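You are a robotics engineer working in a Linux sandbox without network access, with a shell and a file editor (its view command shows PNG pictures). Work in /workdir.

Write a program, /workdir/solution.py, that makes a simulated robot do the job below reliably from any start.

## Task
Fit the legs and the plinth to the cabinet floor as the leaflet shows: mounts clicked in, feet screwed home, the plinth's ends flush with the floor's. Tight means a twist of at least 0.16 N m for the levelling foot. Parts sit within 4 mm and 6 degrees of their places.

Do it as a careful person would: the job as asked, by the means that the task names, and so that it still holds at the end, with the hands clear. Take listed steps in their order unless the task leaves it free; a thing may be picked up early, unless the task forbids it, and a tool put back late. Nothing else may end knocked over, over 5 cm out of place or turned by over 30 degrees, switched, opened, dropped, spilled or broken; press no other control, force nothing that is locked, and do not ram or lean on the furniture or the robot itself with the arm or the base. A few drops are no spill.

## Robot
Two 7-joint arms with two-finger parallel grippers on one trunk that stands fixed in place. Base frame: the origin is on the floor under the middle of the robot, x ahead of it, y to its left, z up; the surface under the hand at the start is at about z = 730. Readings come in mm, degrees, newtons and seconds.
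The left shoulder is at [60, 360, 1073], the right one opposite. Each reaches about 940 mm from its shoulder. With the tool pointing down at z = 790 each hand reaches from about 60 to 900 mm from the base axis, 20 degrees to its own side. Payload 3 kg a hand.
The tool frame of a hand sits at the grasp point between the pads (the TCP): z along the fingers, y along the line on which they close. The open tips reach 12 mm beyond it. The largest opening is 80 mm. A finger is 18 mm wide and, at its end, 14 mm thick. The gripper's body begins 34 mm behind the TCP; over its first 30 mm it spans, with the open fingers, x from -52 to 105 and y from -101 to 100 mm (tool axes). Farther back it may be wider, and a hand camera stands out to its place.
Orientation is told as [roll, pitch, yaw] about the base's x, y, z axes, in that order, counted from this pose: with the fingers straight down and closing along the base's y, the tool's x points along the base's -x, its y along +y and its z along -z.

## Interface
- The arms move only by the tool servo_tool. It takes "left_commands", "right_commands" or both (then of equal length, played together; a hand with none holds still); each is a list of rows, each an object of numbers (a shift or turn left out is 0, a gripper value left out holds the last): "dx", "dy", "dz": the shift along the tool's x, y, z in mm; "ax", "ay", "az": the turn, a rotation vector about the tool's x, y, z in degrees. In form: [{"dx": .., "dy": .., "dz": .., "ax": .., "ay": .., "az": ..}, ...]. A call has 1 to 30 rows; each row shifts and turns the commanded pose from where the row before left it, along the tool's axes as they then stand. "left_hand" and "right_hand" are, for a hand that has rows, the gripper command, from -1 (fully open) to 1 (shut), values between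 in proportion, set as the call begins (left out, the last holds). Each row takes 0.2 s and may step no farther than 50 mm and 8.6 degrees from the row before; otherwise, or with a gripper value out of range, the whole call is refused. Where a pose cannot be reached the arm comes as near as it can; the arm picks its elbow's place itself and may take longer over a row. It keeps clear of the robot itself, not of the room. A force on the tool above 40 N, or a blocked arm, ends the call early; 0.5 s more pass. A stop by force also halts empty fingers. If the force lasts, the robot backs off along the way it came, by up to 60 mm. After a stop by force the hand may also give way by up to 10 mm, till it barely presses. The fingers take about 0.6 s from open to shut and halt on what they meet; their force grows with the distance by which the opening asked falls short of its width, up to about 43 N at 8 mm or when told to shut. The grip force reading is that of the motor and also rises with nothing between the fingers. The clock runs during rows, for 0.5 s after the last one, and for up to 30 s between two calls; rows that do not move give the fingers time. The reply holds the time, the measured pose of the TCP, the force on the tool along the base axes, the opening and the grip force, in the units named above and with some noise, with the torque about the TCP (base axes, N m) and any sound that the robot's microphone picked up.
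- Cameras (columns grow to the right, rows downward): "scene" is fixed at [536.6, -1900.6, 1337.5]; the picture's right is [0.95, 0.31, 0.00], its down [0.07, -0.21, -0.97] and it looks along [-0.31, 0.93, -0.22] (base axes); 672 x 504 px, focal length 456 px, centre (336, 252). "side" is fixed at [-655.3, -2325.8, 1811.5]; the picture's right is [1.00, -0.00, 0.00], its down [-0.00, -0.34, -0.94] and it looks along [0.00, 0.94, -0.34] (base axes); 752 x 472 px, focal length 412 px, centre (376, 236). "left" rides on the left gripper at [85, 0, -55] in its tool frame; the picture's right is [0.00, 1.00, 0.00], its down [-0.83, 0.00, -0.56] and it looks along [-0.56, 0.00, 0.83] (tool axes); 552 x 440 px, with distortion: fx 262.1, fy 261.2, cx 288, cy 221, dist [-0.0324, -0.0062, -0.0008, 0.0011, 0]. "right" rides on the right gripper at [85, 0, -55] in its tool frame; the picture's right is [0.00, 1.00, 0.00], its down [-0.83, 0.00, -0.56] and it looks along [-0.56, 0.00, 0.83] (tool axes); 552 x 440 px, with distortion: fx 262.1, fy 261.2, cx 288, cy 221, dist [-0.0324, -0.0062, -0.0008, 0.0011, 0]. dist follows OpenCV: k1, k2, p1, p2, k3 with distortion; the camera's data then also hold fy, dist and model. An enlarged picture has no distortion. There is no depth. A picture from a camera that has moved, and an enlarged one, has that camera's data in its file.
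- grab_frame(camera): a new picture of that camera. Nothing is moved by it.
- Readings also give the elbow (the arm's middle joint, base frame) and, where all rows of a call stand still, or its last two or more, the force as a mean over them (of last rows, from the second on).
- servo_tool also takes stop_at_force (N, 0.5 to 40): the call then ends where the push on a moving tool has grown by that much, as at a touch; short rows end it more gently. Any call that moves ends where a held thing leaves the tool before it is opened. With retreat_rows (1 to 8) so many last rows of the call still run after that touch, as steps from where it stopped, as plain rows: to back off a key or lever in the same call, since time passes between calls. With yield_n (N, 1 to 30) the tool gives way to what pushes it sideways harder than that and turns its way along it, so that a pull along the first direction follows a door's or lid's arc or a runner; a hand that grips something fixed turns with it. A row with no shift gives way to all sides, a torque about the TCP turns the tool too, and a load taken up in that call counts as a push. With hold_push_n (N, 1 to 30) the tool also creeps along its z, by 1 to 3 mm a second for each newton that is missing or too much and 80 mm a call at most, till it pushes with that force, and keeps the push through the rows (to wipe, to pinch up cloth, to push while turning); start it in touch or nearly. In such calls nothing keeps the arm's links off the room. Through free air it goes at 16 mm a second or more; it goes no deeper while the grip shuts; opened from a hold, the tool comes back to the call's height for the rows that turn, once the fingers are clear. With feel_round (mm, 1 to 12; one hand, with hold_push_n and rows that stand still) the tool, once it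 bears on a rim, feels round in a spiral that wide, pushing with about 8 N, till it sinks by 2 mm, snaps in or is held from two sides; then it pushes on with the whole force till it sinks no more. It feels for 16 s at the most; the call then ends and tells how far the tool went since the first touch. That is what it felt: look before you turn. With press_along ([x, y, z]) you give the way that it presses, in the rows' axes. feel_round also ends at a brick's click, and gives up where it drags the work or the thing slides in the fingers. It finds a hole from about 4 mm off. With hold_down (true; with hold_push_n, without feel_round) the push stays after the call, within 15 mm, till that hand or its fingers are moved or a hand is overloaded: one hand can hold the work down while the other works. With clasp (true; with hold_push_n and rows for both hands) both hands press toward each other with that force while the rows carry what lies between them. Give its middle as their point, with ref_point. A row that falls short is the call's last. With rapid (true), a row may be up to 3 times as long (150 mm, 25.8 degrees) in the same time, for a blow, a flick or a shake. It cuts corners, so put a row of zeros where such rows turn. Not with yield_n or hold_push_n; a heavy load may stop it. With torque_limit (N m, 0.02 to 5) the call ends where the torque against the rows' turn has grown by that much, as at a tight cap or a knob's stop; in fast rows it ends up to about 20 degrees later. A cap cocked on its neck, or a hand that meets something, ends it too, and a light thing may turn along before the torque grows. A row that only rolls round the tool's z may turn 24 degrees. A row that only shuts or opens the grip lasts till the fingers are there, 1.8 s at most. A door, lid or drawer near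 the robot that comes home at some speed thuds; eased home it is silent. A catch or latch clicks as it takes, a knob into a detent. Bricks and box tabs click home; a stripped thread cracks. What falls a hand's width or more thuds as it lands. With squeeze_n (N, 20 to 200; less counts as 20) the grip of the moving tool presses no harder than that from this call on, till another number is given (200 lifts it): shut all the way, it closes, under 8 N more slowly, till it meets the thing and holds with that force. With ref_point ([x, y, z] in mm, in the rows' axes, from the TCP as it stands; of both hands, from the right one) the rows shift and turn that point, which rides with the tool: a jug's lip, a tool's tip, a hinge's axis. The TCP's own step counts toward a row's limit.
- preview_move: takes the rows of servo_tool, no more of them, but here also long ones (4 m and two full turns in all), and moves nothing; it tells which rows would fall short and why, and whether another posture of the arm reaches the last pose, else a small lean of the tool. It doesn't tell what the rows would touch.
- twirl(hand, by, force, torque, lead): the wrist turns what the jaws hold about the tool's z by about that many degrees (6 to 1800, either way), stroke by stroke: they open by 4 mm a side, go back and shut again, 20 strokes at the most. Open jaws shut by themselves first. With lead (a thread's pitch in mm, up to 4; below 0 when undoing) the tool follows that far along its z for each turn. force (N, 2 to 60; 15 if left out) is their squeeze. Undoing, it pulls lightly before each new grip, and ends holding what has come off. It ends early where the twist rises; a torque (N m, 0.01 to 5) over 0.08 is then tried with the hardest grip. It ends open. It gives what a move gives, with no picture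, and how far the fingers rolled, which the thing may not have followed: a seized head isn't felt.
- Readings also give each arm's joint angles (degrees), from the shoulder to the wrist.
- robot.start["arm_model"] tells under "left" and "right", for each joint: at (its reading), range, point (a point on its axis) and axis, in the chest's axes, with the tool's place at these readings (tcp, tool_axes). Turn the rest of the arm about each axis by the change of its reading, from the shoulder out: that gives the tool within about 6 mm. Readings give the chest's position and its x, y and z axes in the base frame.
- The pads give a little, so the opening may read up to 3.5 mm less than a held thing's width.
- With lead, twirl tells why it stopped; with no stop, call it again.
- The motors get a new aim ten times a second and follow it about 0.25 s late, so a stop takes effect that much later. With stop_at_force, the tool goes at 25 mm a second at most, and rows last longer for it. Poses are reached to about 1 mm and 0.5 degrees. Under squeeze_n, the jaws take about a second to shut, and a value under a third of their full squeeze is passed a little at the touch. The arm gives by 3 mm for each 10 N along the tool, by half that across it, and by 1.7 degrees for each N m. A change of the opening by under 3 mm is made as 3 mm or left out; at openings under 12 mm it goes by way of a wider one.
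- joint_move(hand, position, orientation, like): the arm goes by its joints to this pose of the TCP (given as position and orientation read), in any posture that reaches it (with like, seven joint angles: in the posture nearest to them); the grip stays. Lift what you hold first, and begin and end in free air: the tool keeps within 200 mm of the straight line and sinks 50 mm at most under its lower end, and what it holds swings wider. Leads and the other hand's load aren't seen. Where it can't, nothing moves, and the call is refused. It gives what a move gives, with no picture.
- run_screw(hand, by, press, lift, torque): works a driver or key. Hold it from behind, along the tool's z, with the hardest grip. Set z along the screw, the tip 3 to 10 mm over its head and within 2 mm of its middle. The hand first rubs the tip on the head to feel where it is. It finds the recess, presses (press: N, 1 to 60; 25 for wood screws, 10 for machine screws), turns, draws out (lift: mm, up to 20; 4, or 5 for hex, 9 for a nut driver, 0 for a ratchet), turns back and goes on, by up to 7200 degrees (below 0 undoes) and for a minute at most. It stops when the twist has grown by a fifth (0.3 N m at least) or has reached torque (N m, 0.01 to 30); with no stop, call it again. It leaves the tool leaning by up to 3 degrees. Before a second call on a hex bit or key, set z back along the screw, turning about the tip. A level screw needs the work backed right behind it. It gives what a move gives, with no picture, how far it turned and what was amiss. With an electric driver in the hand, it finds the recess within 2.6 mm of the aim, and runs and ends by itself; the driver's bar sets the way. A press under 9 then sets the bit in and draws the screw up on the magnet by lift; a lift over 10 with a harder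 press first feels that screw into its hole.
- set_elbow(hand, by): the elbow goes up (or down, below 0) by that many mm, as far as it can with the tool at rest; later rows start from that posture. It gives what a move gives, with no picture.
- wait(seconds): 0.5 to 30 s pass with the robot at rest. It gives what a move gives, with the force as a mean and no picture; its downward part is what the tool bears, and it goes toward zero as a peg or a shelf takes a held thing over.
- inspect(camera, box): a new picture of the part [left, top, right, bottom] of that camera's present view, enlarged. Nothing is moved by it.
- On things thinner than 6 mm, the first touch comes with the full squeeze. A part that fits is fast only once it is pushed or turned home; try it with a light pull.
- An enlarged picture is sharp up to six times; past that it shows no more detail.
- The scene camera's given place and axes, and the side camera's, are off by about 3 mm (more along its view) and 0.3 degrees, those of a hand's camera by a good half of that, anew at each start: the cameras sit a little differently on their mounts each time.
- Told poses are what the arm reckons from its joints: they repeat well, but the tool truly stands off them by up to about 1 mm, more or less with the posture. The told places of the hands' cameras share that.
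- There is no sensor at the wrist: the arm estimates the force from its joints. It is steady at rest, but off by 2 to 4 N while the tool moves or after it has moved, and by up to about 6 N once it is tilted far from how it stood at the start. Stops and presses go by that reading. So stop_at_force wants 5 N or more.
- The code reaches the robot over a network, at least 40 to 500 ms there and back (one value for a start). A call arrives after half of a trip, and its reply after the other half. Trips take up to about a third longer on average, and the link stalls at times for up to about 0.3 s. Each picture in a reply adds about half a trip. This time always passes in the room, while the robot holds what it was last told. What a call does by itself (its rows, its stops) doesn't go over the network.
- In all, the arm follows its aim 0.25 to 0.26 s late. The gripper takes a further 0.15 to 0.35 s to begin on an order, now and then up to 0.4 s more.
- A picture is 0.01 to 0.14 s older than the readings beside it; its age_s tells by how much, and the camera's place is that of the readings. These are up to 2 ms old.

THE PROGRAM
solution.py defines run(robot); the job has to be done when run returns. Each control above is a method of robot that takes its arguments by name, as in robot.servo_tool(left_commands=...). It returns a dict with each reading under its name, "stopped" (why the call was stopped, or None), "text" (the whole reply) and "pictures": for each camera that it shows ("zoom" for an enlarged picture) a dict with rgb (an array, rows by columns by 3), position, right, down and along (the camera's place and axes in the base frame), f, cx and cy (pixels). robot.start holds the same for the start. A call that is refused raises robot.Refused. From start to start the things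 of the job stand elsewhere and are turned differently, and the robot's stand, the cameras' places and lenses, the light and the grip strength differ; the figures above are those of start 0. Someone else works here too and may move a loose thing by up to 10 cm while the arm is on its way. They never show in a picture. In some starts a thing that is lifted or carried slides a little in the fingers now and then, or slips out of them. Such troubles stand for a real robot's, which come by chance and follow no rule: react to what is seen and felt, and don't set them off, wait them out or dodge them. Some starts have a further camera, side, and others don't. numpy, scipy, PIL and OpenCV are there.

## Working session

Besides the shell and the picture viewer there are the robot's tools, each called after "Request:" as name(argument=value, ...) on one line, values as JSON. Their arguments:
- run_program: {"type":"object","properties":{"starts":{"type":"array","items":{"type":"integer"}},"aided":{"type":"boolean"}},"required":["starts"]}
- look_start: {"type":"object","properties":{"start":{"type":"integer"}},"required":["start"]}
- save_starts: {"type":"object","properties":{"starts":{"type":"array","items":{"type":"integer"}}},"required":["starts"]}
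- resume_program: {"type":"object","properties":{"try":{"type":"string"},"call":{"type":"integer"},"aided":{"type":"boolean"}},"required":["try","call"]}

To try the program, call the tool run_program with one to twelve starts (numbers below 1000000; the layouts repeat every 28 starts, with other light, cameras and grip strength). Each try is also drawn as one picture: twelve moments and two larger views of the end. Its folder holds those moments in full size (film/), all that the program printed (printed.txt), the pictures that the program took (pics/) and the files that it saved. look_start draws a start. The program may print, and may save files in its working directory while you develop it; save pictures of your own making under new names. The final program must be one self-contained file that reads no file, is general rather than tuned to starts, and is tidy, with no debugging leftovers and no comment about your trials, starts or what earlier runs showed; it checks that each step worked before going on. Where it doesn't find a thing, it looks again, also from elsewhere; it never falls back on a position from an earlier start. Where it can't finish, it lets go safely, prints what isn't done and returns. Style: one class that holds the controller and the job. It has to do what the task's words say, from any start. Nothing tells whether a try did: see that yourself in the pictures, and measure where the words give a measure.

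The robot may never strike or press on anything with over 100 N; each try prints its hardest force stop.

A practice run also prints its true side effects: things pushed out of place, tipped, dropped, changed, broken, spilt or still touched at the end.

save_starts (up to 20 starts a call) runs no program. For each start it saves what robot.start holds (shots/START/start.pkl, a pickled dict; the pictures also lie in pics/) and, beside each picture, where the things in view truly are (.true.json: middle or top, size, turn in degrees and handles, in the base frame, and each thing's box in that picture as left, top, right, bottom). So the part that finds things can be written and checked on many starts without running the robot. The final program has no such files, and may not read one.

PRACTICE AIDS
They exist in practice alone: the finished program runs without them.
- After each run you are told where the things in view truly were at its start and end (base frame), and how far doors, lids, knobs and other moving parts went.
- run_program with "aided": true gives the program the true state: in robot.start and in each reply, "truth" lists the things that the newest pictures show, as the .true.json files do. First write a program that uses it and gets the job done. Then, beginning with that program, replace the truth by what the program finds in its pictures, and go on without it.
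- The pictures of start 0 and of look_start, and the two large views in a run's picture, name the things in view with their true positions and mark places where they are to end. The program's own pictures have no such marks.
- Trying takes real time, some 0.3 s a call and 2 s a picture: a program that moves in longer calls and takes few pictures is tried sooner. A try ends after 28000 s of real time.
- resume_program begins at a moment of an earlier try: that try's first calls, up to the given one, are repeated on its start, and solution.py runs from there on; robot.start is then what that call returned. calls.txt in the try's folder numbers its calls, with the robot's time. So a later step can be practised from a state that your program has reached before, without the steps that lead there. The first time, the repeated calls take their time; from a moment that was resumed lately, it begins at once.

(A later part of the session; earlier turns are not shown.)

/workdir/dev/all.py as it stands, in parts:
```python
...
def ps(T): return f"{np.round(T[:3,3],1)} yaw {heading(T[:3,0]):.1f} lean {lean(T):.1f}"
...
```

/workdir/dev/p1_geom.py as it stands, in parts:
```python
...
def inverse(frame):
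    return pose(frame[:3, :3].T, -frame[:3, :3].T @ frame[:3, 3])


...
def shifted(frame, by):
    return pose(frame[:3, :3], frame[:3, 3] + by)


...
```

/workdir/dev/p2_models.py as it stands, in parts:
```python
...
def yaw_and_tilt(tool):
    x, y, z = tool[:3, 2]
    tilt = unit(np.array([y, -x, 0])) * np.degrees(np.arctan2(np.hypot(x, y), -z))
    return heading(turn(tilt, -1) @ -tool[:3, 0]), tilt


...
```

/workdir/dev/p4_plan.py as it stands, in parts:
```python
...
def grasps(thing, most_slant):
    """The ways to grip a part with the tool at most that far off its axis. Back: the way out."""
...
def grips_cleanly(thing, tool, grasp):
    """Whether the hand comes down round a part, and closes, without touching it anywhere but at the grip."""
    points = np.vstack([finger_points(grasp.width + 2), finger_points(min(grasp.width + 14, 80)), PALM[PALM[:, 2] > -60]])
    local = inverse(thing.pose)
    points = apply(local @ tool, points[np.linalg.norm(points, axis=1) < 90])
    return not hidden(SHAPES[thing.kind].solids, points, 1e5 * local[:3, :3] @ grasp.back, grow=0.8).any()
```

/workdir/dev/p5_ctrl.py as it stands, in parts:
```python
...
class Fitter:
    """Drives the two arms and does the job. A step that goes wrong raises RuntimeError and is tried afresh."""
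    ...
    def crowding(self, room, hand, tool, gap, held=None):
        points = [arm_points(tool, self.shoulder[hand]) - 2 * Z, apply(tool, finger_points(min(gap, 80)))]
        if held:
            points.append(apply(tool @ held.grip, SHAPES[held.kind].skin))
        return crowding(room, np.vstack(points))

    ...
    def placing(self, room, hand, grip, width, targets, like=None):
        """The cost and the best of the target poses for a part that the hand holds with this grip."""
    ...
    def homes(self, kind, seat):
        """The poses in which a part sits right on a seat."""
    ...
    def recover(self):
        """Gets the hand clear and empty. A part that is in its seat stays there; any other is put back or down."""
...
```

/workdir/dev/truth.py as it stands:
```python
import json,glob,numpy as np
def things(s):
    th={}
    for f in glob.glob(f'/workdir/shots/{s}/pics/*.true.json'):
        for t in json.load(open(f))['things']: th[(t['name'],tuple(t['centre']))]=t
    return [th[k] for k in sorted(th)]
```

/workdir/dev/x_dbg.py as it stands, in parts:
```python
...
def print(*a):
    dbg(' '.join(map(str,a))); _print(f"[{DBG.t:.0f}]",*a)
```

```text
start 5: the program ran to its end; ended at 1736 s after 770 calls; force stops 1, the hardest at 51 N; side effects: none; picture: runs/032_start5/film.png
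truly, at the start (base frame, mm): cabinet leg middle [651.0, 15.0, 775.0], turned -90.0 degrees; cabinet leg middle [592.0, -214.0, 769.0], turned -99.0 degrees; cabinet leg middle [877.0, 37.0, 769.0], turned 60.0 degrees; cabinet leg middle [913.0, 160.0, 769.0], turned -178.0 degrees; plinth clip middle [412.0, 522.0, 747.0], turned 90.0 degrees; plinth clip middle [389.0, 283.0, 747.0], turned 37.0 degrees; plinth board middle [719.0, 274.0, 778.0], turned -88.0 degrees; leg mount middle [672.0, 656.0, 747.0], turned 7.0 degrees; levelling foot middle [400.0, 203.0, 744.0], turned 86.0 degrees; leg mount middle [826.0, 227.0, 747.0], turned 55.0 degrees; levelling foot middle [462.0, 40.0, 746.0], turned 62.0 degrees; leg mount middle [593.0, 652.0, 747.0], turned 179.0 degrees; levelling foot middle [527.0, -174.0, 744.0], turned 125.0 degrees; leg mount middle [515.0, 482.0, 747.0], turned -23.0 degrees; levelling foot middle [761.0, -112.0, 746.0], turned 133.0 degrees; cabinet floor middle [586.0, 250.0, 747.0], turned -90.0 degrees
truly, at the end (base frame, mm): cabinet leg middle [642.0, 138.0, 798.0], turned -90.0 degrees; cabinet leg middle [547.0, 138.0, 798.0], turned 0.0 degrees; cabinet leg middle [547.0, 362.0, 798.0], turned -1.0 degrees; cabinet leg middle [642.0, 361.0, 798.0], turned -179.0 degrees; plinth clip middle [533.0, 362.0, 776.0], turned -89.0 degrees; plinth clip middle [533.0, 137.0, 776.0], turned -90.0 degrees; plinth board middle [509.0, 250.0, 805.0], turned -90.0 degrees; leg mount middle [642.0, 361.0, 763.0], turned 90.0 degrees; levelling foot middle [547.0, 138.0, 838.0], turned 78.0 degrees; leg mount middle [642.0, 137.0, 763.0], turned -90.0 degrees; levelling foot middle [642.0, 361.0, 838.0], turned -167.0 degrees;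 leg mount middle [547.0, 362.0, 763.0], turned -89.0 degrees; levelling foot middle [642.0, 138.0, 838.0], turned 127.0 degrees; leg mount middle [547.0, 137.0, 763.0], turned -90.0 degrees; levelling foot middle [547.0, 362.0, 838.0], turned 98.0 degrees
[179] Setback: a mount isn't where it was.
[715] Setback: the leg found no way in.
[1378] Setback: a foot isn't where it was.
[1736] Done.

start 9: the program ran to its end; ended at 1962 s after 1195 calls; force stops 0; side effects: none; picture: runs/032_start9/film.png
truly, at the start (base frame, mm): cabinet leg middle [387.0, -123.0, 769.0], turned -6.0 degrees; cabinet leg middle [686.0, -450.0, 769.0], turned 85.0 degrees; cabinet leg middle [514.0, -435.0, 769.0], turned -114.0 degrees; cabinet leg middle [665.0, -233.0, 769.0], turned -51.0 degrees; plinth clip middle [442.0, 100.0, 747.0], turned 47.0 degrees; plinth clip middle [416.0, 3.0, 747.0], turned 156.0 degrees; plinth board middle [736.0, -21.0, 778.0], turned -84.0 degrees; levelling foot middle [335.0, -218.0, 744.0], turned -93.0 degrees; leg mount middle [727.0, 367.0, 747.0], turned 92.0 degrees; levelling foot middle [511.0, -284.0, 751.0], turned 31.0 degrees; leg mount middle [465.0, 282.0, 747.0], turned 11.0 degrees; levelling foot middle [386.0, -446.0, 744.0], turned 46.0 degrees; leg mount middle [528.0, 386.0, 747.0], turned -59.0 degrees; levelling foot middle [810.0, -410.0, 744.0], turned 160.0 degrees; cabinet floor middle [586.0, -50.0, 747.0], turned -90.0 degrees; leg board middle [611.0, -325.0, 740.0], turned -90.0 degrees
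truly, at the end (base frame, mm): cabinet leg middle [387.0, -123.0, 769.0], turned -6.0 degrees; cabinet leg middle [686.0, -450.0, 769.0], turned 85.0 degrees; cabinet leg middle [514.0, -435.0, 769.0], turned -114.0 degrees; cabinet leg middle [665.0, -233.0, 769.0], turned -51.0 degrees; plinth clip middle [532.0, 61.0, 776.0], turned -90.0 degrees; plinth clip middle [274.0, -97.0, 747.0], turned -90.0 degrees; plinth board middle [736.0, -21.0, 778.0], turned -84.0 degrees; leg mount middle [641.0, -162.0, 763.0], turned 90.0 degrees; levelling foot middle [335.0, -218.0, 744.0], turned -93.0 degrees; leg mount middle [546.0, 61.0, 763.0], turned 90.0 degrees; levelling foot middle [511.0, -284.0, 751.0], turned 31.0 degrees; leg mount middle [641.0, 62.0, 763.0], turned -90.0 degrees; levelling foot middle [386.0, -446.0, 744.0], turned 46.0 degrees; leg mount middle [546.0, -163.0, 763.0], turned -90.0 degrees; levelling foot middle [810.0, -410.0, 744.0], turned 160.0 degrees; electric cross screwdriver middle [591.0, 614.0, 889.0], turned 0.0 degrees
truly, parts that move: way bar (green end pushed in: it drives in; red: o slides from -5 (shut) to 5 (open) mm: 5 at the start, 5 to 5 on the way, 5 at the end
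[108] Setback: a mount isn't where it was.
[320] Setback: the clip and its seat weren't seen from the side.
[394] Setback: a clip isn't where it was.
[545] Setback: a clip isn't where it was.
[585] Setback: no part that is needed can be gripped.
[630] Setback: no clip was seen.
[675] Setback: no part that is needed can be gripped.
[720] Setback: no part that is needed can be gripped.
[766] Setback: no part that is needed can be gripped.
[812] Setback: no part that is needed can be gripped.
[859] Setback: no part that is needed can be gripped.
[905] Setback: no clip was seen.
[951] Setback: no part that is needed can be gripped.
[996] Setback: no part that is needed can be gripped.
[1042] Setback: no part that is needed can be gripped.
[1089] Setback: no part that is needed can be gripped.
[1137] Setback: no part that is needed can be gripped.
[1182] Setback: no clip was seen.
[1225] Setback: no part that is needed can be gripped.
[1312] Setback: the clip and its seat weren't seen from the side.
[1420] Setback: the clip and its seat weren't seen from the side.
[1518] Setback: the clip and its seat weren't seen from the side.
[1617] Setback: the clip and its seat weren't seen from the side.
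[1712] Setback: the clip and its seat weren't seen from the side.
[1807] Setback: the clip and its seat weren't seen from the side.
[1936] Setback: the clip and its seat weren't seen from the side.
[1962] Not done: clip, leg, leg, leg, leg, foot, foot, foot, foot, plinth

start 12: the program ran to its end; ended at 1388 s after 726 calls; force stops 0; side effects: none; picture: runs/032_start12/film.png
truly, at the start (base frame, mm): cabinet leg middle [779.0, -266.0, 769.0], turned 180.0 degrees; cabinet leg middle [356.0, -301.0, 769.0], turned -179.0 degrees; cabinet leg middle [711.0, -285.0, 775.0], turned -90.0 degrees; cabinet leg middle [802.0, -96.0, 769.0], turned -90.0 degrees; plinth clip middle [510.0, 240.0, 747.0], turned 22.0 degrees; plinth clip middle [297.0, 269.0, 747.0], turned -19.0 degrees; plinth board middle [726.0, -74.0, 778.0], turned -89.0 degrees; leg mount middle [350.0, 8.0, 747.0], turned -127.0 degrees; levelling foot middle [850.0, -288.0, 744.0], turned -128.0 degrees; leg mount middle [836.0, -23.0, 747.0], turned 134.0 degrees; levelling foot middle [581.0, -461.0, 744.0], turned 85.0 degrees; leg mount middle [519.0, 328.0, 747.0], turned -166.0 degrees; levelling foot middle [356.0, -95.0, 744.0], turned -17.0 degrees; leg mount middle [428.0, 119.0, 747.0], turned -117.0 degrees; levelling foot middle [912.0, -131.0, 744.0], turned 116.0 degrees; mount board middle [661.0, 235.0, 739.0], turned -90.0 degrees
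truly, at the end (base frame, mm): cabinet leg middle [779.0, -266.0, 769.0], turned 180.0 degrees; cabinet leg middle [356.0, -301.0, 769.0], turned -179.0 degrees; cabinet leg middle [711.0, -285.0, 775.0], turned -90.0 degrees; cabinet leg middle [395.0, 6.0, 769.0], turned -60.0 degrees; plinth clip middle [510.0, 240.0, 747.0], turned 22.0 degrees; plinth clip middle [297.0, 269.0, 747.0], turned -19.0 degrees; plinth board middle [726.0, -74.0, 778.0], turned -89.0 degrees; leg mount middle [641.0, 61.0, 763.0], turned 90.0 degrees; levelling foot middle [850.0, -288.0, 744.0], turned -128.0 degrees; leg mount middle [836.0, -23.0, 747.0], turned 134.0 degrees; levelling foot middle [581.0, -461.0, 744.0], turned 85.0 degrees; leg mount middle [546.0, 61.0, 763.0], turned -90.0 degrees; levelling foot middle [356.0, -95.0, 744.0], turned -17.0 degrees; leg mount middle [641.0, -163.0, 763.0], turned 90.0 degrees; levelling foot middle [912.0, -131.0, 744.0], turned 116.0 degrees; electric cross screwdriver middle [591.0, 614.0, 889.0], turned 0.0 degrees
[263] Setback: no part that is needed can be gripped.
[306] Setback: no part that is needed can be gripped.
[359] Setback: no part that is needed can be gripped.
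[413] Setback: no part that is needed can be gripped.
[467] Setback: no part that is needed can be gripped.
[520] Setback: no part that is needed can be gripped.
[572] Setback: no part that is needed can be gripped.
[626] Setback: no part that is needed can be gripped.
[679] Setback: no part that is needed can be gripped.
[733] Setback: no part that is needed can be gripped.
[786] Setback: no part that is needed can be gripped.
[839] Setback: no part that is needed can be gripped.
[893] Setback: no part that is needed can be gripped.
[946] Setback: no part that is needed can be gripped.
[1000] Setback: no part that is needed can be gripped.
[1054] Setback: no part that is needed can be gripped.
[1107] Setback: no part that is needed can be gripped.
[1160] Setback: no part that is needed can be gripped.
[1213] Setback: no part that is needed can be gripped.
[1266] Setback: no part that is needed can be gripped.
[1319] Setback: no part that is needed can be gripped.
[1372] Setback: no part that is needed can be gripped.
[1388] Not done: mount, clip, clip, leg, leg, leg, leg, foot, foot, foot, foot, plinth

start 14: the program ran to its end; ended at 1864 s after 987 calls; force stops 0; side effects: none; picture: runs/032_start14/film.png
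truly, at the start (base frame, mm): cabinet leg middle [415.0, -342.0, 769.0], turned -85.0 degrees; cabinet leg middle [456.0, -74.0, 769.0], turned 29.0 degrees; cabinet leg middle [725.0, -450.0, 769.0], turned -31.0 degrees; cabinet leg middle [728.0, -227.0, 745.0], turned -89.0 degrees; plinth clip middle [461.0, 299.0, 747.0], turned -163.0 degrees; plinth clip middle [551.0, 156.0, 747.0], turned 120.0 degrees; plinth board middle [785.0, -49.0, 778.0], turned -93.0 degrees; leg mount middle [568.0, 319.0, 747.0], turned -173.0 degrees; levelling foot middle [883.0, -122.0, 744.0], turned 174.0 degrees; leg mount middle [434.0, 204.0, 747.0], turned -152.0 degrees; levelling foot middle [472.0, -267.0, 744.0], turned -38.0 degrees; leg mount middle [633.0, 415.0, 747.0], turned 80.0 degrees; levelling foot middle [492.0, -467.0, 744.0], turned -79.0 degrees; leg mount middle [785.0, 179.0, 754.0], turned -91.0 degrees; levelling foot middle [818.0, -311.0, 746.0], turned 57.0 degrees; leg board middle [661.0, -325.0, 740.0], turned -90.0 degrees
truly, at the end (base frame, mm): cabinet leg middle [597.0, -162.0, 798.0], turned 180.0 degrees; cabinet leg middle [691.0, 62.0, 798.0], turned 90.0 degrees; cabinet leg middle [691.0, -162.0, 798.0], turned 1.0 degrees; cabinet leg middle [728.0, -227.0, 745.0], turned -89.0 degrees; plinth clip middle [582.0, 62.0, 776.0], turned -90.0 degrees; plinth clip middle [583.0, -162.0, 776.0], turned -90.0 degrees; plinth board middle [785.0, -49.0, 778.0], turned -93.0 degrees; leg mount middle [691.0, 62.0, 763.0], turned -90.0 degrees; levelling foot middle [367.0, -25.0, 745.0], turned 174.0 degrees; leg mount middle [691.0, -162.0, 763.0], turned 90.0 degrees; levelling foot middle [472.0, -267.0, 744.0], turned -38.0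 degrees; leg mount middle [596.0, 62.0, 763.0], turned 90.0 degrees; levelling foot middle [492.0, -467.0, 744.0], turned -79.0 degrees; leg mount middle [596.0, -162.0, 763.0], turned -90.0 degrees; levelling foot middle [313.0, -119.0, 745.0], turned -153.0 degrees; electric cross screwdriver middle [641.0, 614.0, 889.0], turned 0.0 degrees
truly, parts that move: way bar (green end pushed in: it drives in; red: o slides from -5 (shut) to 5 (open) mm: 5 at the start, 5 to 5 on the way, 5 at the end
[676] Setback: no part that is needed can be gripped.
[725] Setback: no part that is needed can be gripped.
[778] Setback: no part that is needed can be gripped.
[832] Setback: no part that is needed can be gripped.
[885] Setback: no part that is needed can be gripped.
[938] Setback: no part that is needed can be gripped.
[990] Setback: no part that is needed can be gripped.
[1042] Setback: no part that is needed can be gripped.
[1095] Setback: no part that is needed can be gripped.
[1148] Setback: no part that is needed can be gripped.
[1201] Setback: no part that is needed can be gripped.
[1254] Setback: no part that is needed can be gripped.
[1308] Setback: no part that is needed can be gripped.
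[1360] Setback: no part that is needed can be gripped.
[1415] Setback: no part that is needed can be gripped.
[1468] Setback: no part that is needed can be gripped.
[1522] Setback: no part that is needed can be gripped.
[1576] Setback: no part that is needed can be gripped.
[1629] Setback: no part that is needed can be gripped.
[1682] Setback: no part that is needed can be gripped.
[1736] Setback: no part that is needed can be gripped.
[1791] Setback: no part that is needed can be gripped.
[1846] Setback: no part that is needed can be gripped.
[1864] Not done: leg, foot, foot, foot, foot, plinth

start 15: the program ran to its end; ended at 736 s after 421 calls; force stops 1, the hardest at 40 N; side effects: none; picture: runs/032_start15/film.png
truly, at the start (base frame, mm): cabinet leg middle [848.0, -23.0, 769.0], turned 100.0 degrees; cabinet leg middle [861.0, -323.0, 769.0], turned 137.0 degrees; cabinet leg middle [838.0, -251.0, 769.0], turned -143.0 degrees; cabinet leg middle [775.0, -134.0, 769.0], turned 83.0 degrees; plinth clip middle [496.0, 449.0, 747.0], turned 32.0 degrees; plinth clip middle [439.0, 134.0, 747.0], turned 76.0 degrees; plinth board middle [767.0, 58.0, 778.0], turned -101.0 degrees; leg mount middle [402.0, 285.0, 747.0], turned 83.0 degrees; levelling foot middle [410.0, -137.0, 744.0], turned -63.0 degrees; leg mount middle [570.0, 248.0, 749.0], turned 99.0 degrees; levelling foot middle [571.0, -352.0, 744.0], turned 52.0 degrees; leg mount middle [716.0, 475.0, 747.0], turned -3.0 degrees; levelling foot middle [581.0, -185.0, 751.0], turned -90.0 degrees; leg mount middle [622.0, 477.0, 747.0], turned -127.0 degrees; levelling foot middle [388.0, -41.0, 744.0], turned -1.0 degrees; mount board middle [661.0, 335.0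, 739.0], turned -90.0 degrees
truly, at the end (base frame, mm): cabinet leg middle [848.0, -23.0, 769.0], turned 100.0 degrees; cabinet leg middle [861.0, -323.0, 769.0], turned 137.0 degrees; cabinet leg middle [838.0, -251.0, 769.0], turned -143.0 degrees; cabinet leg middle [775.0, -134.0, 769.0], turned 83.0 degrees; plinth clip middle [542.0, -62.0, 795.0], turned -90.0 degrees; plinth clip middle [439.0, 134.0, 747.0], turned 76.0 degrees; plinth board middle [767.0, 58.0, 778.0], turned -101.0 degrees; leg mount middle [641.0, -62.0, 763.0], turned -90.0 degrees; levelling foot middle [410.0, -137.0, 744.0], turned -63.0 degrees; leg mount middle [547.0, 162.0, 763.0], turned 90.0 degrees; levelling foot middle [571.0, -352.0, 744.0], turned 52.0 degrees; leg mount middle [546.0, -62.0, 763.0], turned -90.0 degrees; levelling foot middle [581.0, -185.0, 751.0], turned -90.0 degrees; leg mount middle [642.0, 162.0, 763.0], turned -90.0 degrees; levelling foot middle [388.0, -41.0, 744.0], turned -1.0 degrees; electric cross screwdriver middle [591.0, 714.0, 889.0], turned 0.0 degrees
[729] Setback: a clip isn't in its seat.
[736] Not done: clip, clip, leg, leg, leg, leg, foot, foot, foot, foot, plinth

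start 19: the program ran to its end; ended at 2169 s after 1250 calls; force stops 16, the hardest at 93 N; side effects: none; picture: runs/032_start19/film.png
truly, at the start (base frame, mm): cabinet leg middle [762.0, -457.0, 769.0], turned -37.0 degrees; cabinet leg middle [834.0, -228.0, 769.0], turned 154.0 degrees; cabinet leg middle [682.0, -467.0, 769.0], turned 89.0 degrees; cabinet leg middle [929.0, -307.0, 769.0], turned 162.0 degrees; plinth clip middle [594.0, 296.0, 747.0], turned -177.0 degrees; plinth clip middle [485.0, 113.0, 747.0], turned 90.0 degrees; plinth board middle [838.0, -35.0, 778.0], turned -81.0 degrees; leg mount middle [599.0, 186.0, 747.0], turned 16.0 degrees; levelling foot middle [464.0, -235.0, 744.0], turned 168.0 degrees; leg mount middle [439.0, 4.0, 747.0], turned 1.0 degrees; levelling foot middle [526.0, -452.0, 744.0], turned 65.0 degrees; leg mount middle [575.0, 420.0, 747.0], turned -43.0 degrees; levelling foot middle [821.0, -387.0, 744.0], turned -15.0 degrees; leg mount middle [773.0, 187.0, 754.0], turned -83.0 degrees; levelling foot middle [463.0, -111.0, 744.0], turned -105.0 degrees; mount board middle [726.0, 226.0, 739.0], turned -83.0 degrees
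truly, at the end (base frame, mm): cabinet leg middle [691.0, -163.0, 798.0], turned 0.0 degrees; cabinet leg middle [595.0, -162.0, 798.0], turned -179.0 degrees; cabinet leg middle [691.0, 61.0, 798.0], turned 90.0 degrees; cabinet leg middle [595.0, 62.0, 798.0], turned 90.0 degrees; plinth clip middle [582.0, 62.0, 776.0], turned -90.0 degrees; plinth clip middle [582.0, -163.0, 776.0], turned -90.0 degrees; plinth board middle [838.0, -35.0, 778.0], turned -81.0 degrees; leg mount middle [596.0, -162.0, 763.0], turned -90.0 degrees; levelling foot middle [691.0, 61.0, 846.0], turned 60.0 degrees; leg mount middle [691.0, -162.0, 762.0], turned -90.0 degrees; levelling foot middle [526.0, -452.0, 744.0], turned 65.0 degrees; leg mount middle [691.0, 61.0, 762.0], turned -90.0 degrees; levelling foot middle [821.0, -387.0, 744.0], turned -15.0 degrees; leg mount middle [596.0, 62.0, 763.0], turned -90.0 degrees; levelling foot middle [691.0, -163.0, 838.0], turned -111.0 degrees; electric cross screwdriver middle [641.0, 614.0, 889.0], turned 0.0 degrees
truly, parts that move: way bar (green end pushed in: it drives in; red: o slides from -5 (shut) to 5 (open) mm: 5 at the start, 5 to 5 on the way, 5 at the end
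ed one.
[1556] Setback: the hand met something: stopped in row 19 (left hand): the force on the tool passed its limit at 71 N (the readings are from after the stop); the commanded pose is now the measured one.
[1609] Setback: the hand met something: stopped in row 19 (left hand): the force on the tool passed its limit at 80 N (the readings are from after the stop); the commanded pose is now the measured one.
[1661] Setback: the hand met something: stopped in row 19 (left hand): the force on the tool passed its limit at 59 N (the readings are from after the stop); the commanded pose is now the measured one.
[1714] Setback: the hand met something: stopped in row 19 (left hand): the force on the tool passed its limit at 62 N (the readings are from after the stop); the commanded pose is now the measured one.
[1767] Setback: the hand met something: stopped in row 19 (left hand): the force on the tool passed its limit at 93 N (the readings are from after the stop); the commanded pose is now the measured one.
[1848] Setback: the hand met something: stopped in row 19 (left hand): the force on the tool passed its limit at 75 N (the readings are from after the stop); the commanded pose is now the measured one.
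[1900] Setback: the hand met something: stopped in row 19 (left hand): the force on the tool passed its limit at 73 N (the readings are from after the stop); the commanded pose is now the measured one.
[1953] Setback: the hand met something: stopped in row 19 (left hand): the force on the tool passed its limit at 74 N (the readings are from after the stop); the commanded pose is now the measured one.
[2005] Setback: the hand met something: stopped in row 19 (left hand): the force on the tool passed its limit at 75 N (the readings are from after the stop); the commanded pose is now the measured one.
[2058] Setback: the hand met something: stopped in row 19 (left hand): the force on the tool passed its limit at 90 N (the readings are from after the stop); the commanded pose is now the measured one.
[2110] Setback: the hand met something: stopped in row 19 (left hand): the force on the tool passed its limit at 76 N (the readings are from after the stop); the commanded pose is now the measured one.
[2162] Setback: the hand met something: stopped in row 19 (left hand): the force on the tool passed its limit at 88 N (the readings are from after the stop); the commanded pose is now the measured one.
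[2169] Not done: mount, mount, mount, leg, foot, foot, foot, plinth

start 21: the program ran to its end; ended at 2466 s after 1363 calls; force stops 1, the hardest at 83 N; side effects: none; picture: runs/032_start21/film.png
truly, at the start (base frame, mm): cabinet leg middle [831.0, -275.0, 769.0], turned -26.0 degrees; cabinet leg middle [811.0, -213.0, 769.0], turned -92.0 degrees; cabinet leg middle [822.0, -126.0, 769.0], turned 31.0 degrees; cabinet leg middle [782.0, -360.0, 769.0], turned 137.0 degrees; plinth clip middle [519.0, 303.0, 747.0], turned 163.0 degrees; plinth clip middle [411.0, 312.0, 747.0], turned 153.0 degrees; plinth board middle [723.0, -7.0, 778.0], turned -92.0 degrees; leg mount middle [396.0, 30.0, 747.0], turned 172.0 degrees; levelling foot middle [378.0, -301.0, 744.0], turned -24.0 degrees; leg mount middle [353.0, 207.0, 747.0], turned -72.0 degrees; levelling foot middle [563.0, -373.0, 746.0], turned 9.0 degrees; leg mount middle [656.0, 439.0, 747.0], turned 117.0 degrees; levelling foot middle [616.0, -456.0, 744.0], turned -146.0 degrees; leg mount middle [858.0, 5.0, 747.0], turned -173.0 degrees; levelling foot middle [350.0, -153.0, 744.0], turned -59.0 degrees; cabinet floor middle [586.0, 0.0, 747.0], turned -90.0 degrees
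truly, at the end (base frame, mm): cabinet leg middle [395.0, -114.0, 769.0], turned 0.0 degrees; cabinet leg middle [641.0, -112.0, 798.0], turned -90.0 degrees; cabinet leg middle [546.0, 112.0, 798.0], turned 91.0 degrees; cabinet leg middle [641.0, 112.0, 798.0], turned -180.0 degrees; plinth clip middle [532.0, -112.0, 776.0], turned -90.0 degrees; plinth clip middle [532.0, 112.0, 776.0], turned -90.0 degrees; plinth board middle [723.0, -7.0, 778.0], turned -92.0 degrees; leg mount middle [641.0, -112.0, 763.0], turned 90.0 degrees; levelling foot middle [641.0, 112.0, 838.0], turned -20.0 degrees; leg mount middle [546.0, -112.0, 763.0], turned -90.0 degrees; levelling foot middle [546.0, 112.0, 838.0], turned 178.0 degrees; leg mount middle [546.0, 112.0, 763.0], turned 90.0 degrees; levelling foot middle [641.0, -112.0, 838.0], turned -99.0 degrees; leg mount middle [641.0, 112.0, 763.0], turned -90.0 degrees; levelling foot middle [395.0, -114.0, 818.0], turned -59.0 degrees; electric cross screwdriver middle [591.0, 664.0, 889.0], turned 0.0 degrees
[334] Setback: a clip isn't where it was.
[740] Setback: the foot found no way in.
[825] Setback: no free way for the hand.
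[1254] Setback: the foot and its seat weren't seen from the side.
[1460] Setback: no foot was seen.
[1508] Setback: a foot isn't where it was.
[1546] Setback: no part that is needed can be gripped.
[1592] Setback: no part that is needed can be gripped.
[1638] Setback: no part that is needed can be gripped.
[1686] Setback: no part that is needed can be gripped.
[1732] Setback: no part that is needed can be gripped.
[1775] Setback: no part that is needed can be gripped.
[1823] Setback: no foot was seen.
[1865] Setback: no part that is needed can be gripped.
[1914] Setback: no part that is needed can be gripped.
[1961] Setback: no part that is needed can be gripped.
[2008] Setback: no foot was seen.
[2050] Setback: no part that is needed can be gripped.
[2097] Setback: no foot was seen.
[2138] Setback: no part that is needed can be gripped.
[2182] Setback: no part that is needed can be gripped.
[2228] Setback: no part that is needed can be gripped.
[2279] Setback: no part that is needed can be gripped.
[2323] Setback: no part that is needed can be gripped.
[2370] Setback: no foot was seen.
[2411] Setback: no foot was seen.
[2453] Setback: no part that is needed can be gripped.
[2466] Not done: foot, plinth

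start 25: the program ran to its end; ended at 2076 s after 950 calls; force stops 0; side effects: none; picture: runs/032_start25/film.png
truly, at the start (base frame, mm): cabinet leg middle [905.0, -324.0, 769.0], turned -49.0 degrees; cabinet leg middle [336.0, -301.0, 769.0], turned 24.0 degrees; cabinet leg middle [603.0, -571.0, 769.0], turned 165.0 degrees; cabinet leg middle [374.0, -166.0, 769.0], turned 176.0 degrees; plinth clip middle [594.0, 274.0, 747.0], turned 46.0 degrees; plinth clip middle [373.0, 118.0, 747.0], turned 108.0 degrees; plinth board middle [741.0, -159.0, 778.0], turned -87.0 degrees; leg mount middle [483.0, 63.0, 747.0], turned 176.0 degrees; levelling foot middle [612.0, -510.0, 746.0], turned 32.0 degrees; leg mount middle [721.0, 277.0, 747.0], turned 136.0 degrees; levelling foot middle [842.0, -397.0, 744.0], turned -112.0 degrees; leg mount middle [845.0, -125.0, 747.0], turned -166.0 degrees; levelling foot middle [399.0, -91.0, 744.0], turned 30.0 degrees; leg mount middle [704.0, 58.0, 754.0], turned 97.0 degrees; levelling foot middle [488.0, -591.0, 744.0], turned 31.0 degrees; mount board middle [661.0, 135.0, 739.0], turned -90.0 degrees
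truly, at the end (base frame, mm): cabinet leg middle [905.0, -324.0, 769.0], turned -49.0 degrees; cabinet leg middle [193.0, -477.0, 744.0], turned 30.0 degrees; cabinet leg middle [603.0, -571.0, 769.0], turned 165.0 degrees; cabinet leg middle [303.0, -175.0, 744.0], turned 94.0 degrees; plinth clip middle [379.0, -112.0, 792.0], turned -90.0 degrees; plinth clip middle [286.0, -27.0, 786.0], turned -93.0 degrees; plinth board middle [741.0, -159.0, 778.0], turned -87.0 degrees; leg mount middle [424.0, -240.0, 804.0], turned 94.0 degrees; levelling foot middle [612.0, -510.0, 746.0], turned 32.0 degrees; leg mount middle [329.0, -247.0, 798.0], turned 93.0 degrees; levelling foot middle [842.0, -397.0, 744.0], turned -112.0 degrees; leg mount middle [410.0, -19.0, 769.0], turned -86.0 degrees; leg mount middle [315.0, -26.0, 763.0], turned 93.0 degrees; levelling foot middle [488.0, -591.0, 744.0], turned 31.0 degrees; electric cross screwdriver middle [591.0, 514.0, 889.0], turned 0.0 degrees; way bar (green end pushed in: it drives in; red: o middle [591.0, 509.0, 838.0], slid to 5.0 (shut -5.0, open 5.0)
truly, parts that move: way bar (green end pushed in: it drives in; red: o slides from -5 (shut) to 5 (open) mm: 5 at the start, 5 to 5 on the way, 5 at the end
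[372] Setback: a mount isn't where it was.
[497] Setback: a clip isn't where it was.
[641] Setback: the clip and its seat weren't seen from the side.
[726] Setback: a clip isn't where it was.
[812] Setback: the seat for a clip wasn't seen.
[893] Setback: a clip isn't where it was.
[962] Setback: a clip isn't where it was.
[1015] Setback: no clip was seen.
[1072] Setback: no clip was seen.
[1130] Setback: no clip was seen.
[1188] Setback: no part that is needed can be gripped.
[1280] Setback: the fingers met something on the way to a clip.
[1329] Setback: no clip was seen.
[1386] Setback: no part that is needed can be gripped.
[1445] Setback: no clip was seen.
[1520] Setback: a foot isn't where it was.
[1604] Setback: the fingers met something on the way to a clip.
[1670] Setback: a clip isn't where it was.
[1726] Setback: no part that is needed can be gripped.
[1804] Setback: a clip isn't where it was.
[1878] Setback: a clip isn't where it was.
[1935] Setback: no clip was seen.
[1995] Setback: no part that is needed can be gripped.
[2060] Setback: no clip was seen.
[2076] Not done: clip, clip, leg, leg, leg, leg, foot, foot, foot, foot, plinth
```

```bash
cd /workdir
grep -v "^\[.*\] \(floor\|clip(\|foot(\|leg(\|mount(\)" runs/032_start0/log.txt | head -90 | cut -c1-170
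```

```text
[   42s] pick mount [403.0, 182.0, 748.0] lean 0 right yaw 86 tilt 0 z 764.5 cost 2.0 real 103
[   66s]   f001 examine mount 0.91 d[0.1, 1.9, -1.7] r[-0.1, 0.1, -1.6]
[   78s]   f002 pegs 0.93 0.06 mount 0.82 d[-2.0, 0.7, 2.0] r[0.1, -0.2, -0.1]
[   81s]   servo_tool right [622.1, 65.7, 957.5] F[0.8, -0.7, 0.9] gap 0.0 thud stopped in row 13 (right hand): the held thing left the tool; the commanded pose is now th
[   81s] Setback: the hand met something: stopped in row 13 (right hand): the held thing left the tool; the commanded pose is now the measured one.
[  119s] pick mount [689.0, 607.0, 748.0] lean 0 left yaw -59 tilt 0 z 764.3 cost 2.3 real 166
[  134s]   f003 examine mount 0.90 d[-1.9, 0.6, -1.1] r[0.0, 0.0, 0.4]
[  148s]   f004 pegs 0.03 0.92 mount 0.84 d[1.0, 2.8, -0.1] r[4.5, 29.6, 84.5]
[  151s]   f005 held mount 0.92 d[-1.2, -0.4, -0.2] r[-0.0, -0.8, -0.1]
[  151s]   f006 seat floor 0.97 d[0.9, -1.7, -0.0] r[-0.0, 0.0, -0.1]
[  156s]   hover 1 miss [-0.07  0.25  0.27] [-0.15  0.13  0.25]
[  159s] enter mount [ 0.52 -0.68  7.62] (rim 10.6) [-2.3 -0.9  0.1]
[  161s]   f007 held mount 0.93 d[-0.4, 0.5, -5.9] r[0.3, 0.8, 0.2]
[  161s]   f008 line mount 0.93 d[-0.0, 0.0, 0.0] r[0.0, 0.0, -0.0]
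[  161s]   f009 seat floor 0.97 d[1.1, -1.0, 0.7] r[-0.0, -0.0, -0.1]
[  161s]   route [334.5, -16.1, 834.0] yaw -165.0 lean 134.2 right hand would fall short: row 3, 4, 5, 6 (row 3: joint 2, 4 at its end (1 is at the shoulder); short by 12
[  161s]   route [334.5, -16.1, 834.0] yaw -165.0 lean 134.2 right hand would fall short: row 6, 7, 8, 9 (row 6: the arm would meet the other arm; short by 77.0 mm and 8.
[  166s]   f010 line mount 0.82 d[4.1, -1.5, 0.1] r[-0.2, 0.0, -0.1]
[  166s]   f011 seat floor 0.70 d[-1.7, -3.3, 1.3] r[-0.0, -0.0, -0.2]
[  166s] way [0.09 2.03 4.47]
[  170s]   hover 1 miss [-0.14  0.08  0.19] [ 0.03 -0.05  0.17]
[  173s] enter mount [8.100e-01 1.000e-02 1.131e+01] (rim 10.6) [-2.   0.1 -0.5]
[  174s]   f012 held mount 0.95 d[-0.1, -0.3, -0.5] r[0.2, 0.0, -0.1]
[  174s]   f013 line mount 0.95 d[-0.0, -0.0, -0.0] r[0.0, 0.0, -0.0]
[  174s]   f014 seat floor 0.96 d[1.1, -1.4, 0.4] r[-0.0, -0.0, -0.1]
[  176s]   f015 line mount 0.87 d[3.2, -1.7, 0.8] r[-0.2, 0.1, -0.1]
[  176s]   f016 seat floor 0.67 d[-2.0, -3.2, 1.5] r[0.0, -0.0, -0.2]
[  176s] way [-0.6   0.4  -5.58]
[  185s]   hover 5 miss [-0.11 -0.22  0.93] [ 0.05 -0.2  -0.18]
[  188s] enter mount [ 2.100e-01 -1.000e-02  1.128e+01] (rim 10.6) [-1.   0.5  0.7]
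[  189s]   f017 held mount 0.95 d[0.2, -0.2, 0.0] r[0.1, -0.1, 0.2]
[  189s]   f018 line mount 0.95 d[0.0, 0.0, 0.0] r[0.0, -0.0, 0.0]
[  189s]   f019 seat floor 0.97 d[1.1, -1.4, 0.3] r[-0.0, -0.0, -0.1]
[  190s]   f020 line mount 0.88 d[3.5, -1.3, 0.6] r[-0.2, 0.0, -0.2]
[  190s]   f021 seat floor 0.67 d[-1.9, -3.1, 1.5] r[0.0, -0.0, -0.2]
[  190s] way [-0.48 -0.19 -5.51]
[  199s]   hover 4 miss [ 0.04 -0.02  0.2 ] [ 0.05 -0.17 -0.16]
[  201s] enter mount [-0.07 -0.16 11.2 ] (rim 10.6) [-1.3  0.2  1. ]
[  203s]   f022 held mount 0.95 d[-0.2, 0.4, -0.2] r[0.2, -0.0, 0.2]
[  203s]   f023 line mount 0.95 d[0.0, 0.0, 0.0] r[0.0, -0.0, 0.0]
[  203s]   f024 seat floor 0.97 d[1.1, -1.4, 0.4] r[-0.0, -0.0, -0.1]
[  204s]   f025 line mount 0.88 d[3.5, -1.7, 0.8] r[-0.2, 0.1, -0.1]
[  204s]   f026 seat floor 0.68 d[-2.0, -3.2, 1.5] r[0.0, -0.0, -0.2]
[  204s] way [ 0.08  0.11 -5.39]
[  209s]   hover 2 miss [-0.19  0.23  0.21] [ 0.15  0.07 -0.15]
[  211s] enter mount [ 0.32 -0.81 11.09] (rim 10.6) [-2.   0.   0.9]
[  213s]   f027 held mount 0.95 d[0.3, -0.2, 0.2] r[0.2, -0.1, 0.1]
[  213s]   f028 line mount 0.95 d[0.0, -0.0, -0.0] r[0.0, -0.0, 0.0]
[  213s]   f029 seat floor 0.96 d[1.1, -1.3, 0.3] r[-0.0, -0.0, -0.1]
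[  214s]   f030 line mount 0.88 d[3.4, -1.7, 0.8] r[-0.2, 0.1, -0.2]
[  214s]   f031 seat floor 0.68 d[-2.0, -3.2, 1.5] r[0.0, -0.0, -0.2]
[  214s] way [-0.37  0.67 -5.58]
[  222s]   hover 4 miss [ 0.05 -0.01  0.12] [ 0.16  0.05 -0.06]
[  225s] enter mount [ 0.17 -0.47 10.98] (rim 10.6) [-1.9 -1.8  0.9]
[  226s] Setback: the mount found no way in.
[  229s]   route [330.0, -560.0, 1120.0] yaw -100.0 lean 180.0 right hand would fall short: row 3, 4, 5 (row 3: joint 4 at its end (1 is at the shoulder); short by 137.0 
[  229s]   route [330.0, -560.0, 1120.0] yaw -100.0 lean 180.0 right hand would fall short: row 3, 4 (row 3: the arm would meet the other arm; short by 52.0 mm and 17.0 d
[  283s] pick mount [394.0, 38.0, 748.0] lean 0 right yaw 90 tilt 0 z 764.6 cost 2.2 real 332
[  297s]   f032 examine mount 0.87 d[-0.3, 1.9, -1.2] r[-0.0, 0.2, 0.3]
[  308s]   f033 pegs 0.15 0.93 mount 0.81 d[-1.4, -1.6, 0.6] r[5.1, -29.9, 84.6]
[  311s]   f034 held mount 0.91 d[-0.6, 0.9, -0.5] r[-0.1, 0.1, 0.1]
[  311s]   f035 seat floor 0.97 d[1.6, -1.3, 0.1] r[0.0, -0.0, 0.1]
[  315s]   hover 0 miss [-0.09  0.2   0.45] [0.18 0.09 0.14]
[  320s] enter mount [0.13 0.93 0.65] (rim 10.6) [-0.6  1.2  1.6]
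[  325s]   servo_tool right [545.8, 37.9, 778.9] F[-6.3, -4.2, 32.5] gap 29.2 snap 
[  325s] pressed [-0.07  0.21 -0.65] [-6.3 -4.2 32.5] snap
[  331s]   f036 fitted mount 0.90 d[0.7, 0.3, -0.7] r[-0.0, 0.1, -0.1]
[  331s] pick mount [577.0, 580.0, 749.0] lean 0 left yaw -28 tilt 0 z 764.9 cost 2.6 real 376
[  339s]   f037 examine mount 0.92 d[-0.5, 0.7, -2.0] r[0.0, 0.0, 0.7]
[  353s]   f038 pegs 0.32 0.90 mount 0.84 d[0.7, 4.0, -0.7] r[5.5, 29.8, 84.7]
[  357s]   f039 held mount 0.90 d[-1.7, 0.4, 0.5] r[0.2, 0.2, -0.2]
[  357s]   f040 seat floor 0.82 d[1.0, -1.3, 0.7] r[-0.0, -0.0, -0.1]
[  366s]   hover 3 miss [ 0.13  0.13 -0.48] [0.09 0.02 0.14]
[  370s] enter mount [-0.16 -0.45  0.39] (rim 10.6) [-0.5  0.2  1. ]
[  373s]   servo_tool left [545.9, 261.9, 778.5] F[-2.1, -1.2, 20.5] gap 29.2 snap 
[  376s] pressed [-0.52 -0.46 -0.72] [-1.4 -0.4 28.8] snap
[  381s]   f041 fitted mount 0.95 d[-0.3, -0.3, -0.8] r[0.1, 0.1, -0.1]
[  381s] pick mount [400.0, 382.0, 748.0] lean 0 left yaw -74 tilt 0 z 764.2 cost 3.4 real 428
[  385s]   f042 examine mount 0.92 d[-1.6, 1.2, -1.0] r[0.0, -0.1, -0.3]
[  398s]   f043 pegs 0.13 0.94 mount 0.75 d[0.4, 1.4, 0.3] r[4.6, 29.5, 85.0]
[  402s]   f044 held mount 0.91 d[-0.1, -0.8, 0.7] r[0.3, -0.2, -0.2]
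[  411s]   f045 examine mount 0.91 d[0.1, 0.0, -0.5] r[-0.1, 0.2, -0.5]
[  411s] pick mount [395.0, 78.0, 747.0] lean 0 left yaw -120 tilt 0 z 763.6 cost 2.3 real 457
[  416s]   f046 examine mount 0.89 d[-1.1, 1.4, -0.3] r[0.2, 0.3, -0.1]
[  430s]   f047 held mount 0.92 d[-0.2, -0.5, -1.9] r[0.0, 0.0, -0.0]
[  430s]   f048 seat floor 0.99 d[2.1, -2.2, 0.3] r[-0.0, -0.0, -0.0]
[  438s]   hover 3 miss [0.06 0.02 0.16] [-0.24  0.25 -0.19]
[  443s] enter mount [ 0.55 -0.01  0.94] (rim 10.6) [-1.  -0.2 -0.7]
[  448s]   servo_tool left [640.9, 262.1, 780.9] F[-4.0, -0.9, 30.7] gap 29.0 snap 
[  448s] pressed [ 0.28 -0.05 -0.26] [-4.  -0.9 30.7] snap
```

```bash
cd /workdir && cat >> dev/all.py <<'P'

def loadstate(run,t):
    fs=glob.glob(f'/workdir/runs/{run}/state_*.pkl'); p=min(fs,key=lambda f:abs(float(f.split('_')[-1][:-4])-t))
    f=Fitter.__new__(Fitter); vars(f).update(pickle.load(open(p,'rb'))); return f
def dbg(*a): pass
dbg_plan=dbg_fit=dbg_state=dbg_things=dbg
P
cat > dev/lg.sh <<'P'
#!/bin/sh
# lg.sh run t0 t1 : log without survey lines
awk -v a=${2:-0} -v b=${3:-99999} '{t=$0; sub(/^\[ */,"",t); t=t+0; if(t>=a && t<=b) print}' /workdir/runs/$1/log.txt | grep -v "^\[[^]]*\] \(floor\|clip(\|foot(\|leg(\|mount(\)" | sed 's/, /,/g; s/  */ /g' | cut -c1-${4:-130}
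P
chmod +x dev/lg.sh; cat > /tmp/t2.py <<'P'
exec(open('/workdir/dev/all.py').read())
f=loadstate('032_start0',331)
m=[t for t in f.loose if t.kind=='mount'][0]
print(ps(m.pose))
room=f.room([m]); homes=f.homes('mount',1)
for g in grasps(m,1):
    if g.width>40: continue
    for rise in (0,3,6,8.5):
        tool=shifted(g.tool,rise*g.back)
        print(round(yaw_and_tilt(tool)[0]),rise,f.crowding(room,'left',tool,g.width+14),grips_cleanly(m,tool,g),f.placing(room,'left',inverse(tool)@m.pose,g.width,homes)[0])
P
python3 /tmp/t2.py | head -12; grep -h "^\[[^]]*\] \(clip(\|foot(\|leg(\|mount(\)" runs/032_start0/log.txt | cut -c1-420 | head -8;  dev/lg.sh 032_start0 450 900 | head -70
```

```text
[399.7 382.2 741.2] yaw 15.9 lean 0.0
-74 0 0.0 False 0.00010474087858085568
-74 3 0.0 True 0.00010474087858085568
-74 6 0.0 True 0.00010474087858085568
-74 8.5 0.0 True 0.00010474087858085568
106 0 0.0 False 0.00010474087858085568
106 3 0.0 True 0.00010474087858085568
106 6 0.0 True 0.00010474087858085568
106 8.5 0.0 True 0.00010474087858085568
16 0 0.0 False inf
16 3 0.0 True inf
16 6 0.0 True inf
[   42s] clip(472,468,747;0.33) clip(393,269,748;0.27) foot(527,-266,745;0.47) foot(356,-242,746;0.46) foot(418,-106,745;0.46) foot(874,-163,744;0.45) leg(785,-51,770;0.30) leg(830,140,769;0.30) leg(633,-34,770;0.30) leg(890,-47,769;0.29) mount(403,182,748;0.32) mount(400,382,748;0.29) mount(577,580,749;0.26) mount(689,607,748;0.24)
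[  119s] clip(472,468,747;0.33) clip(393,269,748;0.27) foot(356,-242,746;0.46) foot(418,-106,745;0.46) foot(527,-266,745;0.47) foot(874,-163,744;0.45) leg(890,-47,769;0.29) leg(785,-51,770;0.30) leg(633,-34,770;0.30) leg(830,140,769;0.30) mount(400,382,748;0.29) mount(689,607,748;0.24) mount(577,580,749;0.26) mount(618,178,773,l178;0.25)
[  283s] clip(472,468,747;0.33) clip(393,269,748;0.27) foot(356,-242,746;0.46) foot(527,-266,745;0.47) foot(874,-163,744;0.45) foot(418,-106,745;0.46) leg(785,-51,770;0.30) leg(830,140,769;0.30) leg(890,-47,769;0.29) leg(633,-34,770;0.30) mount(394,38,748;0.34) mount(400,382,748;0.29) mount(577,580,749;0.26) mount(618,178,773,l178;0.25)
[  754s] clip(472,468,747;0.33) clip(393,269,748;0.27) foot(527,-266,745;0.47) foot(356,-242,746;0.46) foot(874,-163,744;0.45) foot(418,-106,745;0.46) leg(785,-51,770;0.30) leg(633,-34,770;0.30) leg(830,140,769;0.30) leg(890,-47,769;0.29)
[  801s] clip(472,468,747;0.33) clip(393,269,748;0.27) foot(356,-242,746;0.46) foot(418,-106,745;0.46) foot(527,-266,745;0.47) foot(874,-163,744;0.45) leg(890,-47,769;0.29) leg(785,-51,770;0.30) leg(633,-34,770;0.30) leg(830,140,769;0.30) mount(660,14,748;0.12)
[  909s] clip(472,468,747;0.33) clip(393,269,748;0.27) foot(527,-266,745;0.47) foot(356,-242,746;0.46) foot(874,-163,744;0.45) foot(418,-106,745;0.46) leg(324,-50,769;0.30) leg(394,21,769;0.30) leg(890,-47,769;0.29) leg(830,140,769;0.30) mount(387,124,752,l116;0.17)
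[ 454s] f049 fitted mount 0.90 d[0.8,-0.3,-0.3] r[0.0,0.1,0.1]
[ 454s] pick mount [618.0,178.0,773.0] lean 179 left yaw -17 tilt 29 z 778.2 cost 10.7 real 514
[ 467s] f050 examine mount 0.72 d[1.0,-2.1,-0.4] r[0.9,1.8,-1.4]
[ 482s] f051 held mount 0.65 d[-0.2,2.1,0.4] r[-0.5,0.1,-0.6]
[ 490s] f052 examine mount 0.69 d[-0.2,-0.5,-0.6] r[-0.4,0.3,0.9]
[ 490s] f053 examine-all mount 0.95 d[-0.3,-0.5,-0.7] r[68.6,40.1,42.9]
[ 490s] pick mount [326.0,130.0,751.0] lean 118 right yaw 31 tilt 6 z 753.9 cost 8.9 real 561
[ 515s] f054 examine mount 0.80 d[1.7,-1.5,-1.0] r[2.0,-0.8,0.6]
[ 526s] f055 held mount 0.91 d[0.7,0.3,-1.7] r[-2.2,1.3,0.4]
[ 535s] f056 examine mount 0.71 d[0.5,0.6,0.3] r[1.9,-1.0,0.9]
[ 535s] pick mount [323.0,130.0,752.0] lean 120 right yaw 31 tilt 7 z 754.6 cost 8.7 real 609
[ 553s] f057 examine mount 0.78 d[0.9,0.7,-1.3] r[0.4,-0.3,0.0]
[ 563s] f058 held mount 0.94 d[0.5,-0.1,-2.1] r[-2.3,1.3,-0.7]
[ 572s] f059 examine mount 0.80 d[0.0,0.3,0.3] r[2.1,-1.5,0.6]
[ 572s] pick mount [323.0,130.0,752.0] lean 120 right yaw 30 tilt 8 z 754.6 cost 8.7 real 652
[ 589s] f060 examine mount 0.76 d[1.2,0.7,-1.4] r[-1.2,-0.8,-0.7]
[ 599s] f061 held mount 0.95 d[0.4,0.4,-2.2] r[-0.6,2.0,0.1]
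[ 608s] f062 examine mount 0.80 d[0.2,0.2,0.4] r[2.4,-1.3,0.8]
[ 608s] pick mount [323.0,130.0,752.0] lean 120 right yaw 31 tilt 8 z 754.7 cost 8.7 real 694
[ 624s] f063 examine mount 0.77 d[1.4,0.5,-1.1] r[-1.3,-1.2,-1.0]
[ 634s] f064 held mount 0.91 d[0.1,-0.1,-1.4] r[-1.0,2.6,0.0]
[ 643s] f065 examine mount 0.83 d[-0.1,1.3,-0.2] r[-0.0,-0.1,0.0]
[ 643s] pick mount [323.0,131.0,751.0] lean 118 right yaw 30 tilt 5 z 753.8 cost 8.6 real 734
[ 658s] f066 examine mount 0.83 d[1.0,0.4,-1.0] r[1.4,-1.0,0.3]
[ 668s] f067 held mount 0.92 d[0.8,0.6,-1.9] r[-1.4,0.9,-0.2]
[ 678s] f068 examine mount 0.79 d[0.1,0.4,-0.0] r[1.7,-1.3,0.5]
[ 678s] pick mount [323.0,130.0,752.0] lean 120 right yaw 31 tilt 7 z 754.5 cost 8.7 real 773
[ 693s] f069 examine mount 0.78 d[1.1,0.6,-1.4] r[0.1,-0.2,-0.1]
[ 704s] f070 held mount 0.38 d[4.3,3.0,-0.5] r[-0.2,0.4,0.8]
[ 704s] Setback: the mount isn't in the hand as it should be.
[ 754s] Setback: no mount was seen.
[ 801s] pick leg [785.0,-51.0,770.0] lean 0 right yaw 15 tilt 8 z 797.4 cost 0.5 real 864
[ 817s] f071 examine leg 0.88 d[2.0,0.0,-1.6] r[0.0,-0.2,49.3]
[ 831s] f072 held leg 0.90 d[-0.3,0.7,-0.2] r[0.2,-0.1,0.0]
[ 840s] f073 examine leg 0.82 d[-0.6,-0.0,-0.3] r[0.0,0.1,-0.2]
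[ 840s] pick leg [633.0,-34.0,770.0] lean 0 right yaw 5 tilt 0 z 797.1 cost 0.0 real 889
[ 847s] f074 examine leg 0.91 d[0.6,0.6,-1.4] r[-0.0,-0.2,10.6]
[ 860s] f075 held leg 0.81 d[-0.5,0.7,-0.3] r[0.2,0.4,0.8]
[ 869s] f076 examine leg 0.78 d[-0.0,-0.5,-0.4] r[-0.1,-0.0,-1.1]
[ 869s] Setback: no part that is needed can be gripped.
```

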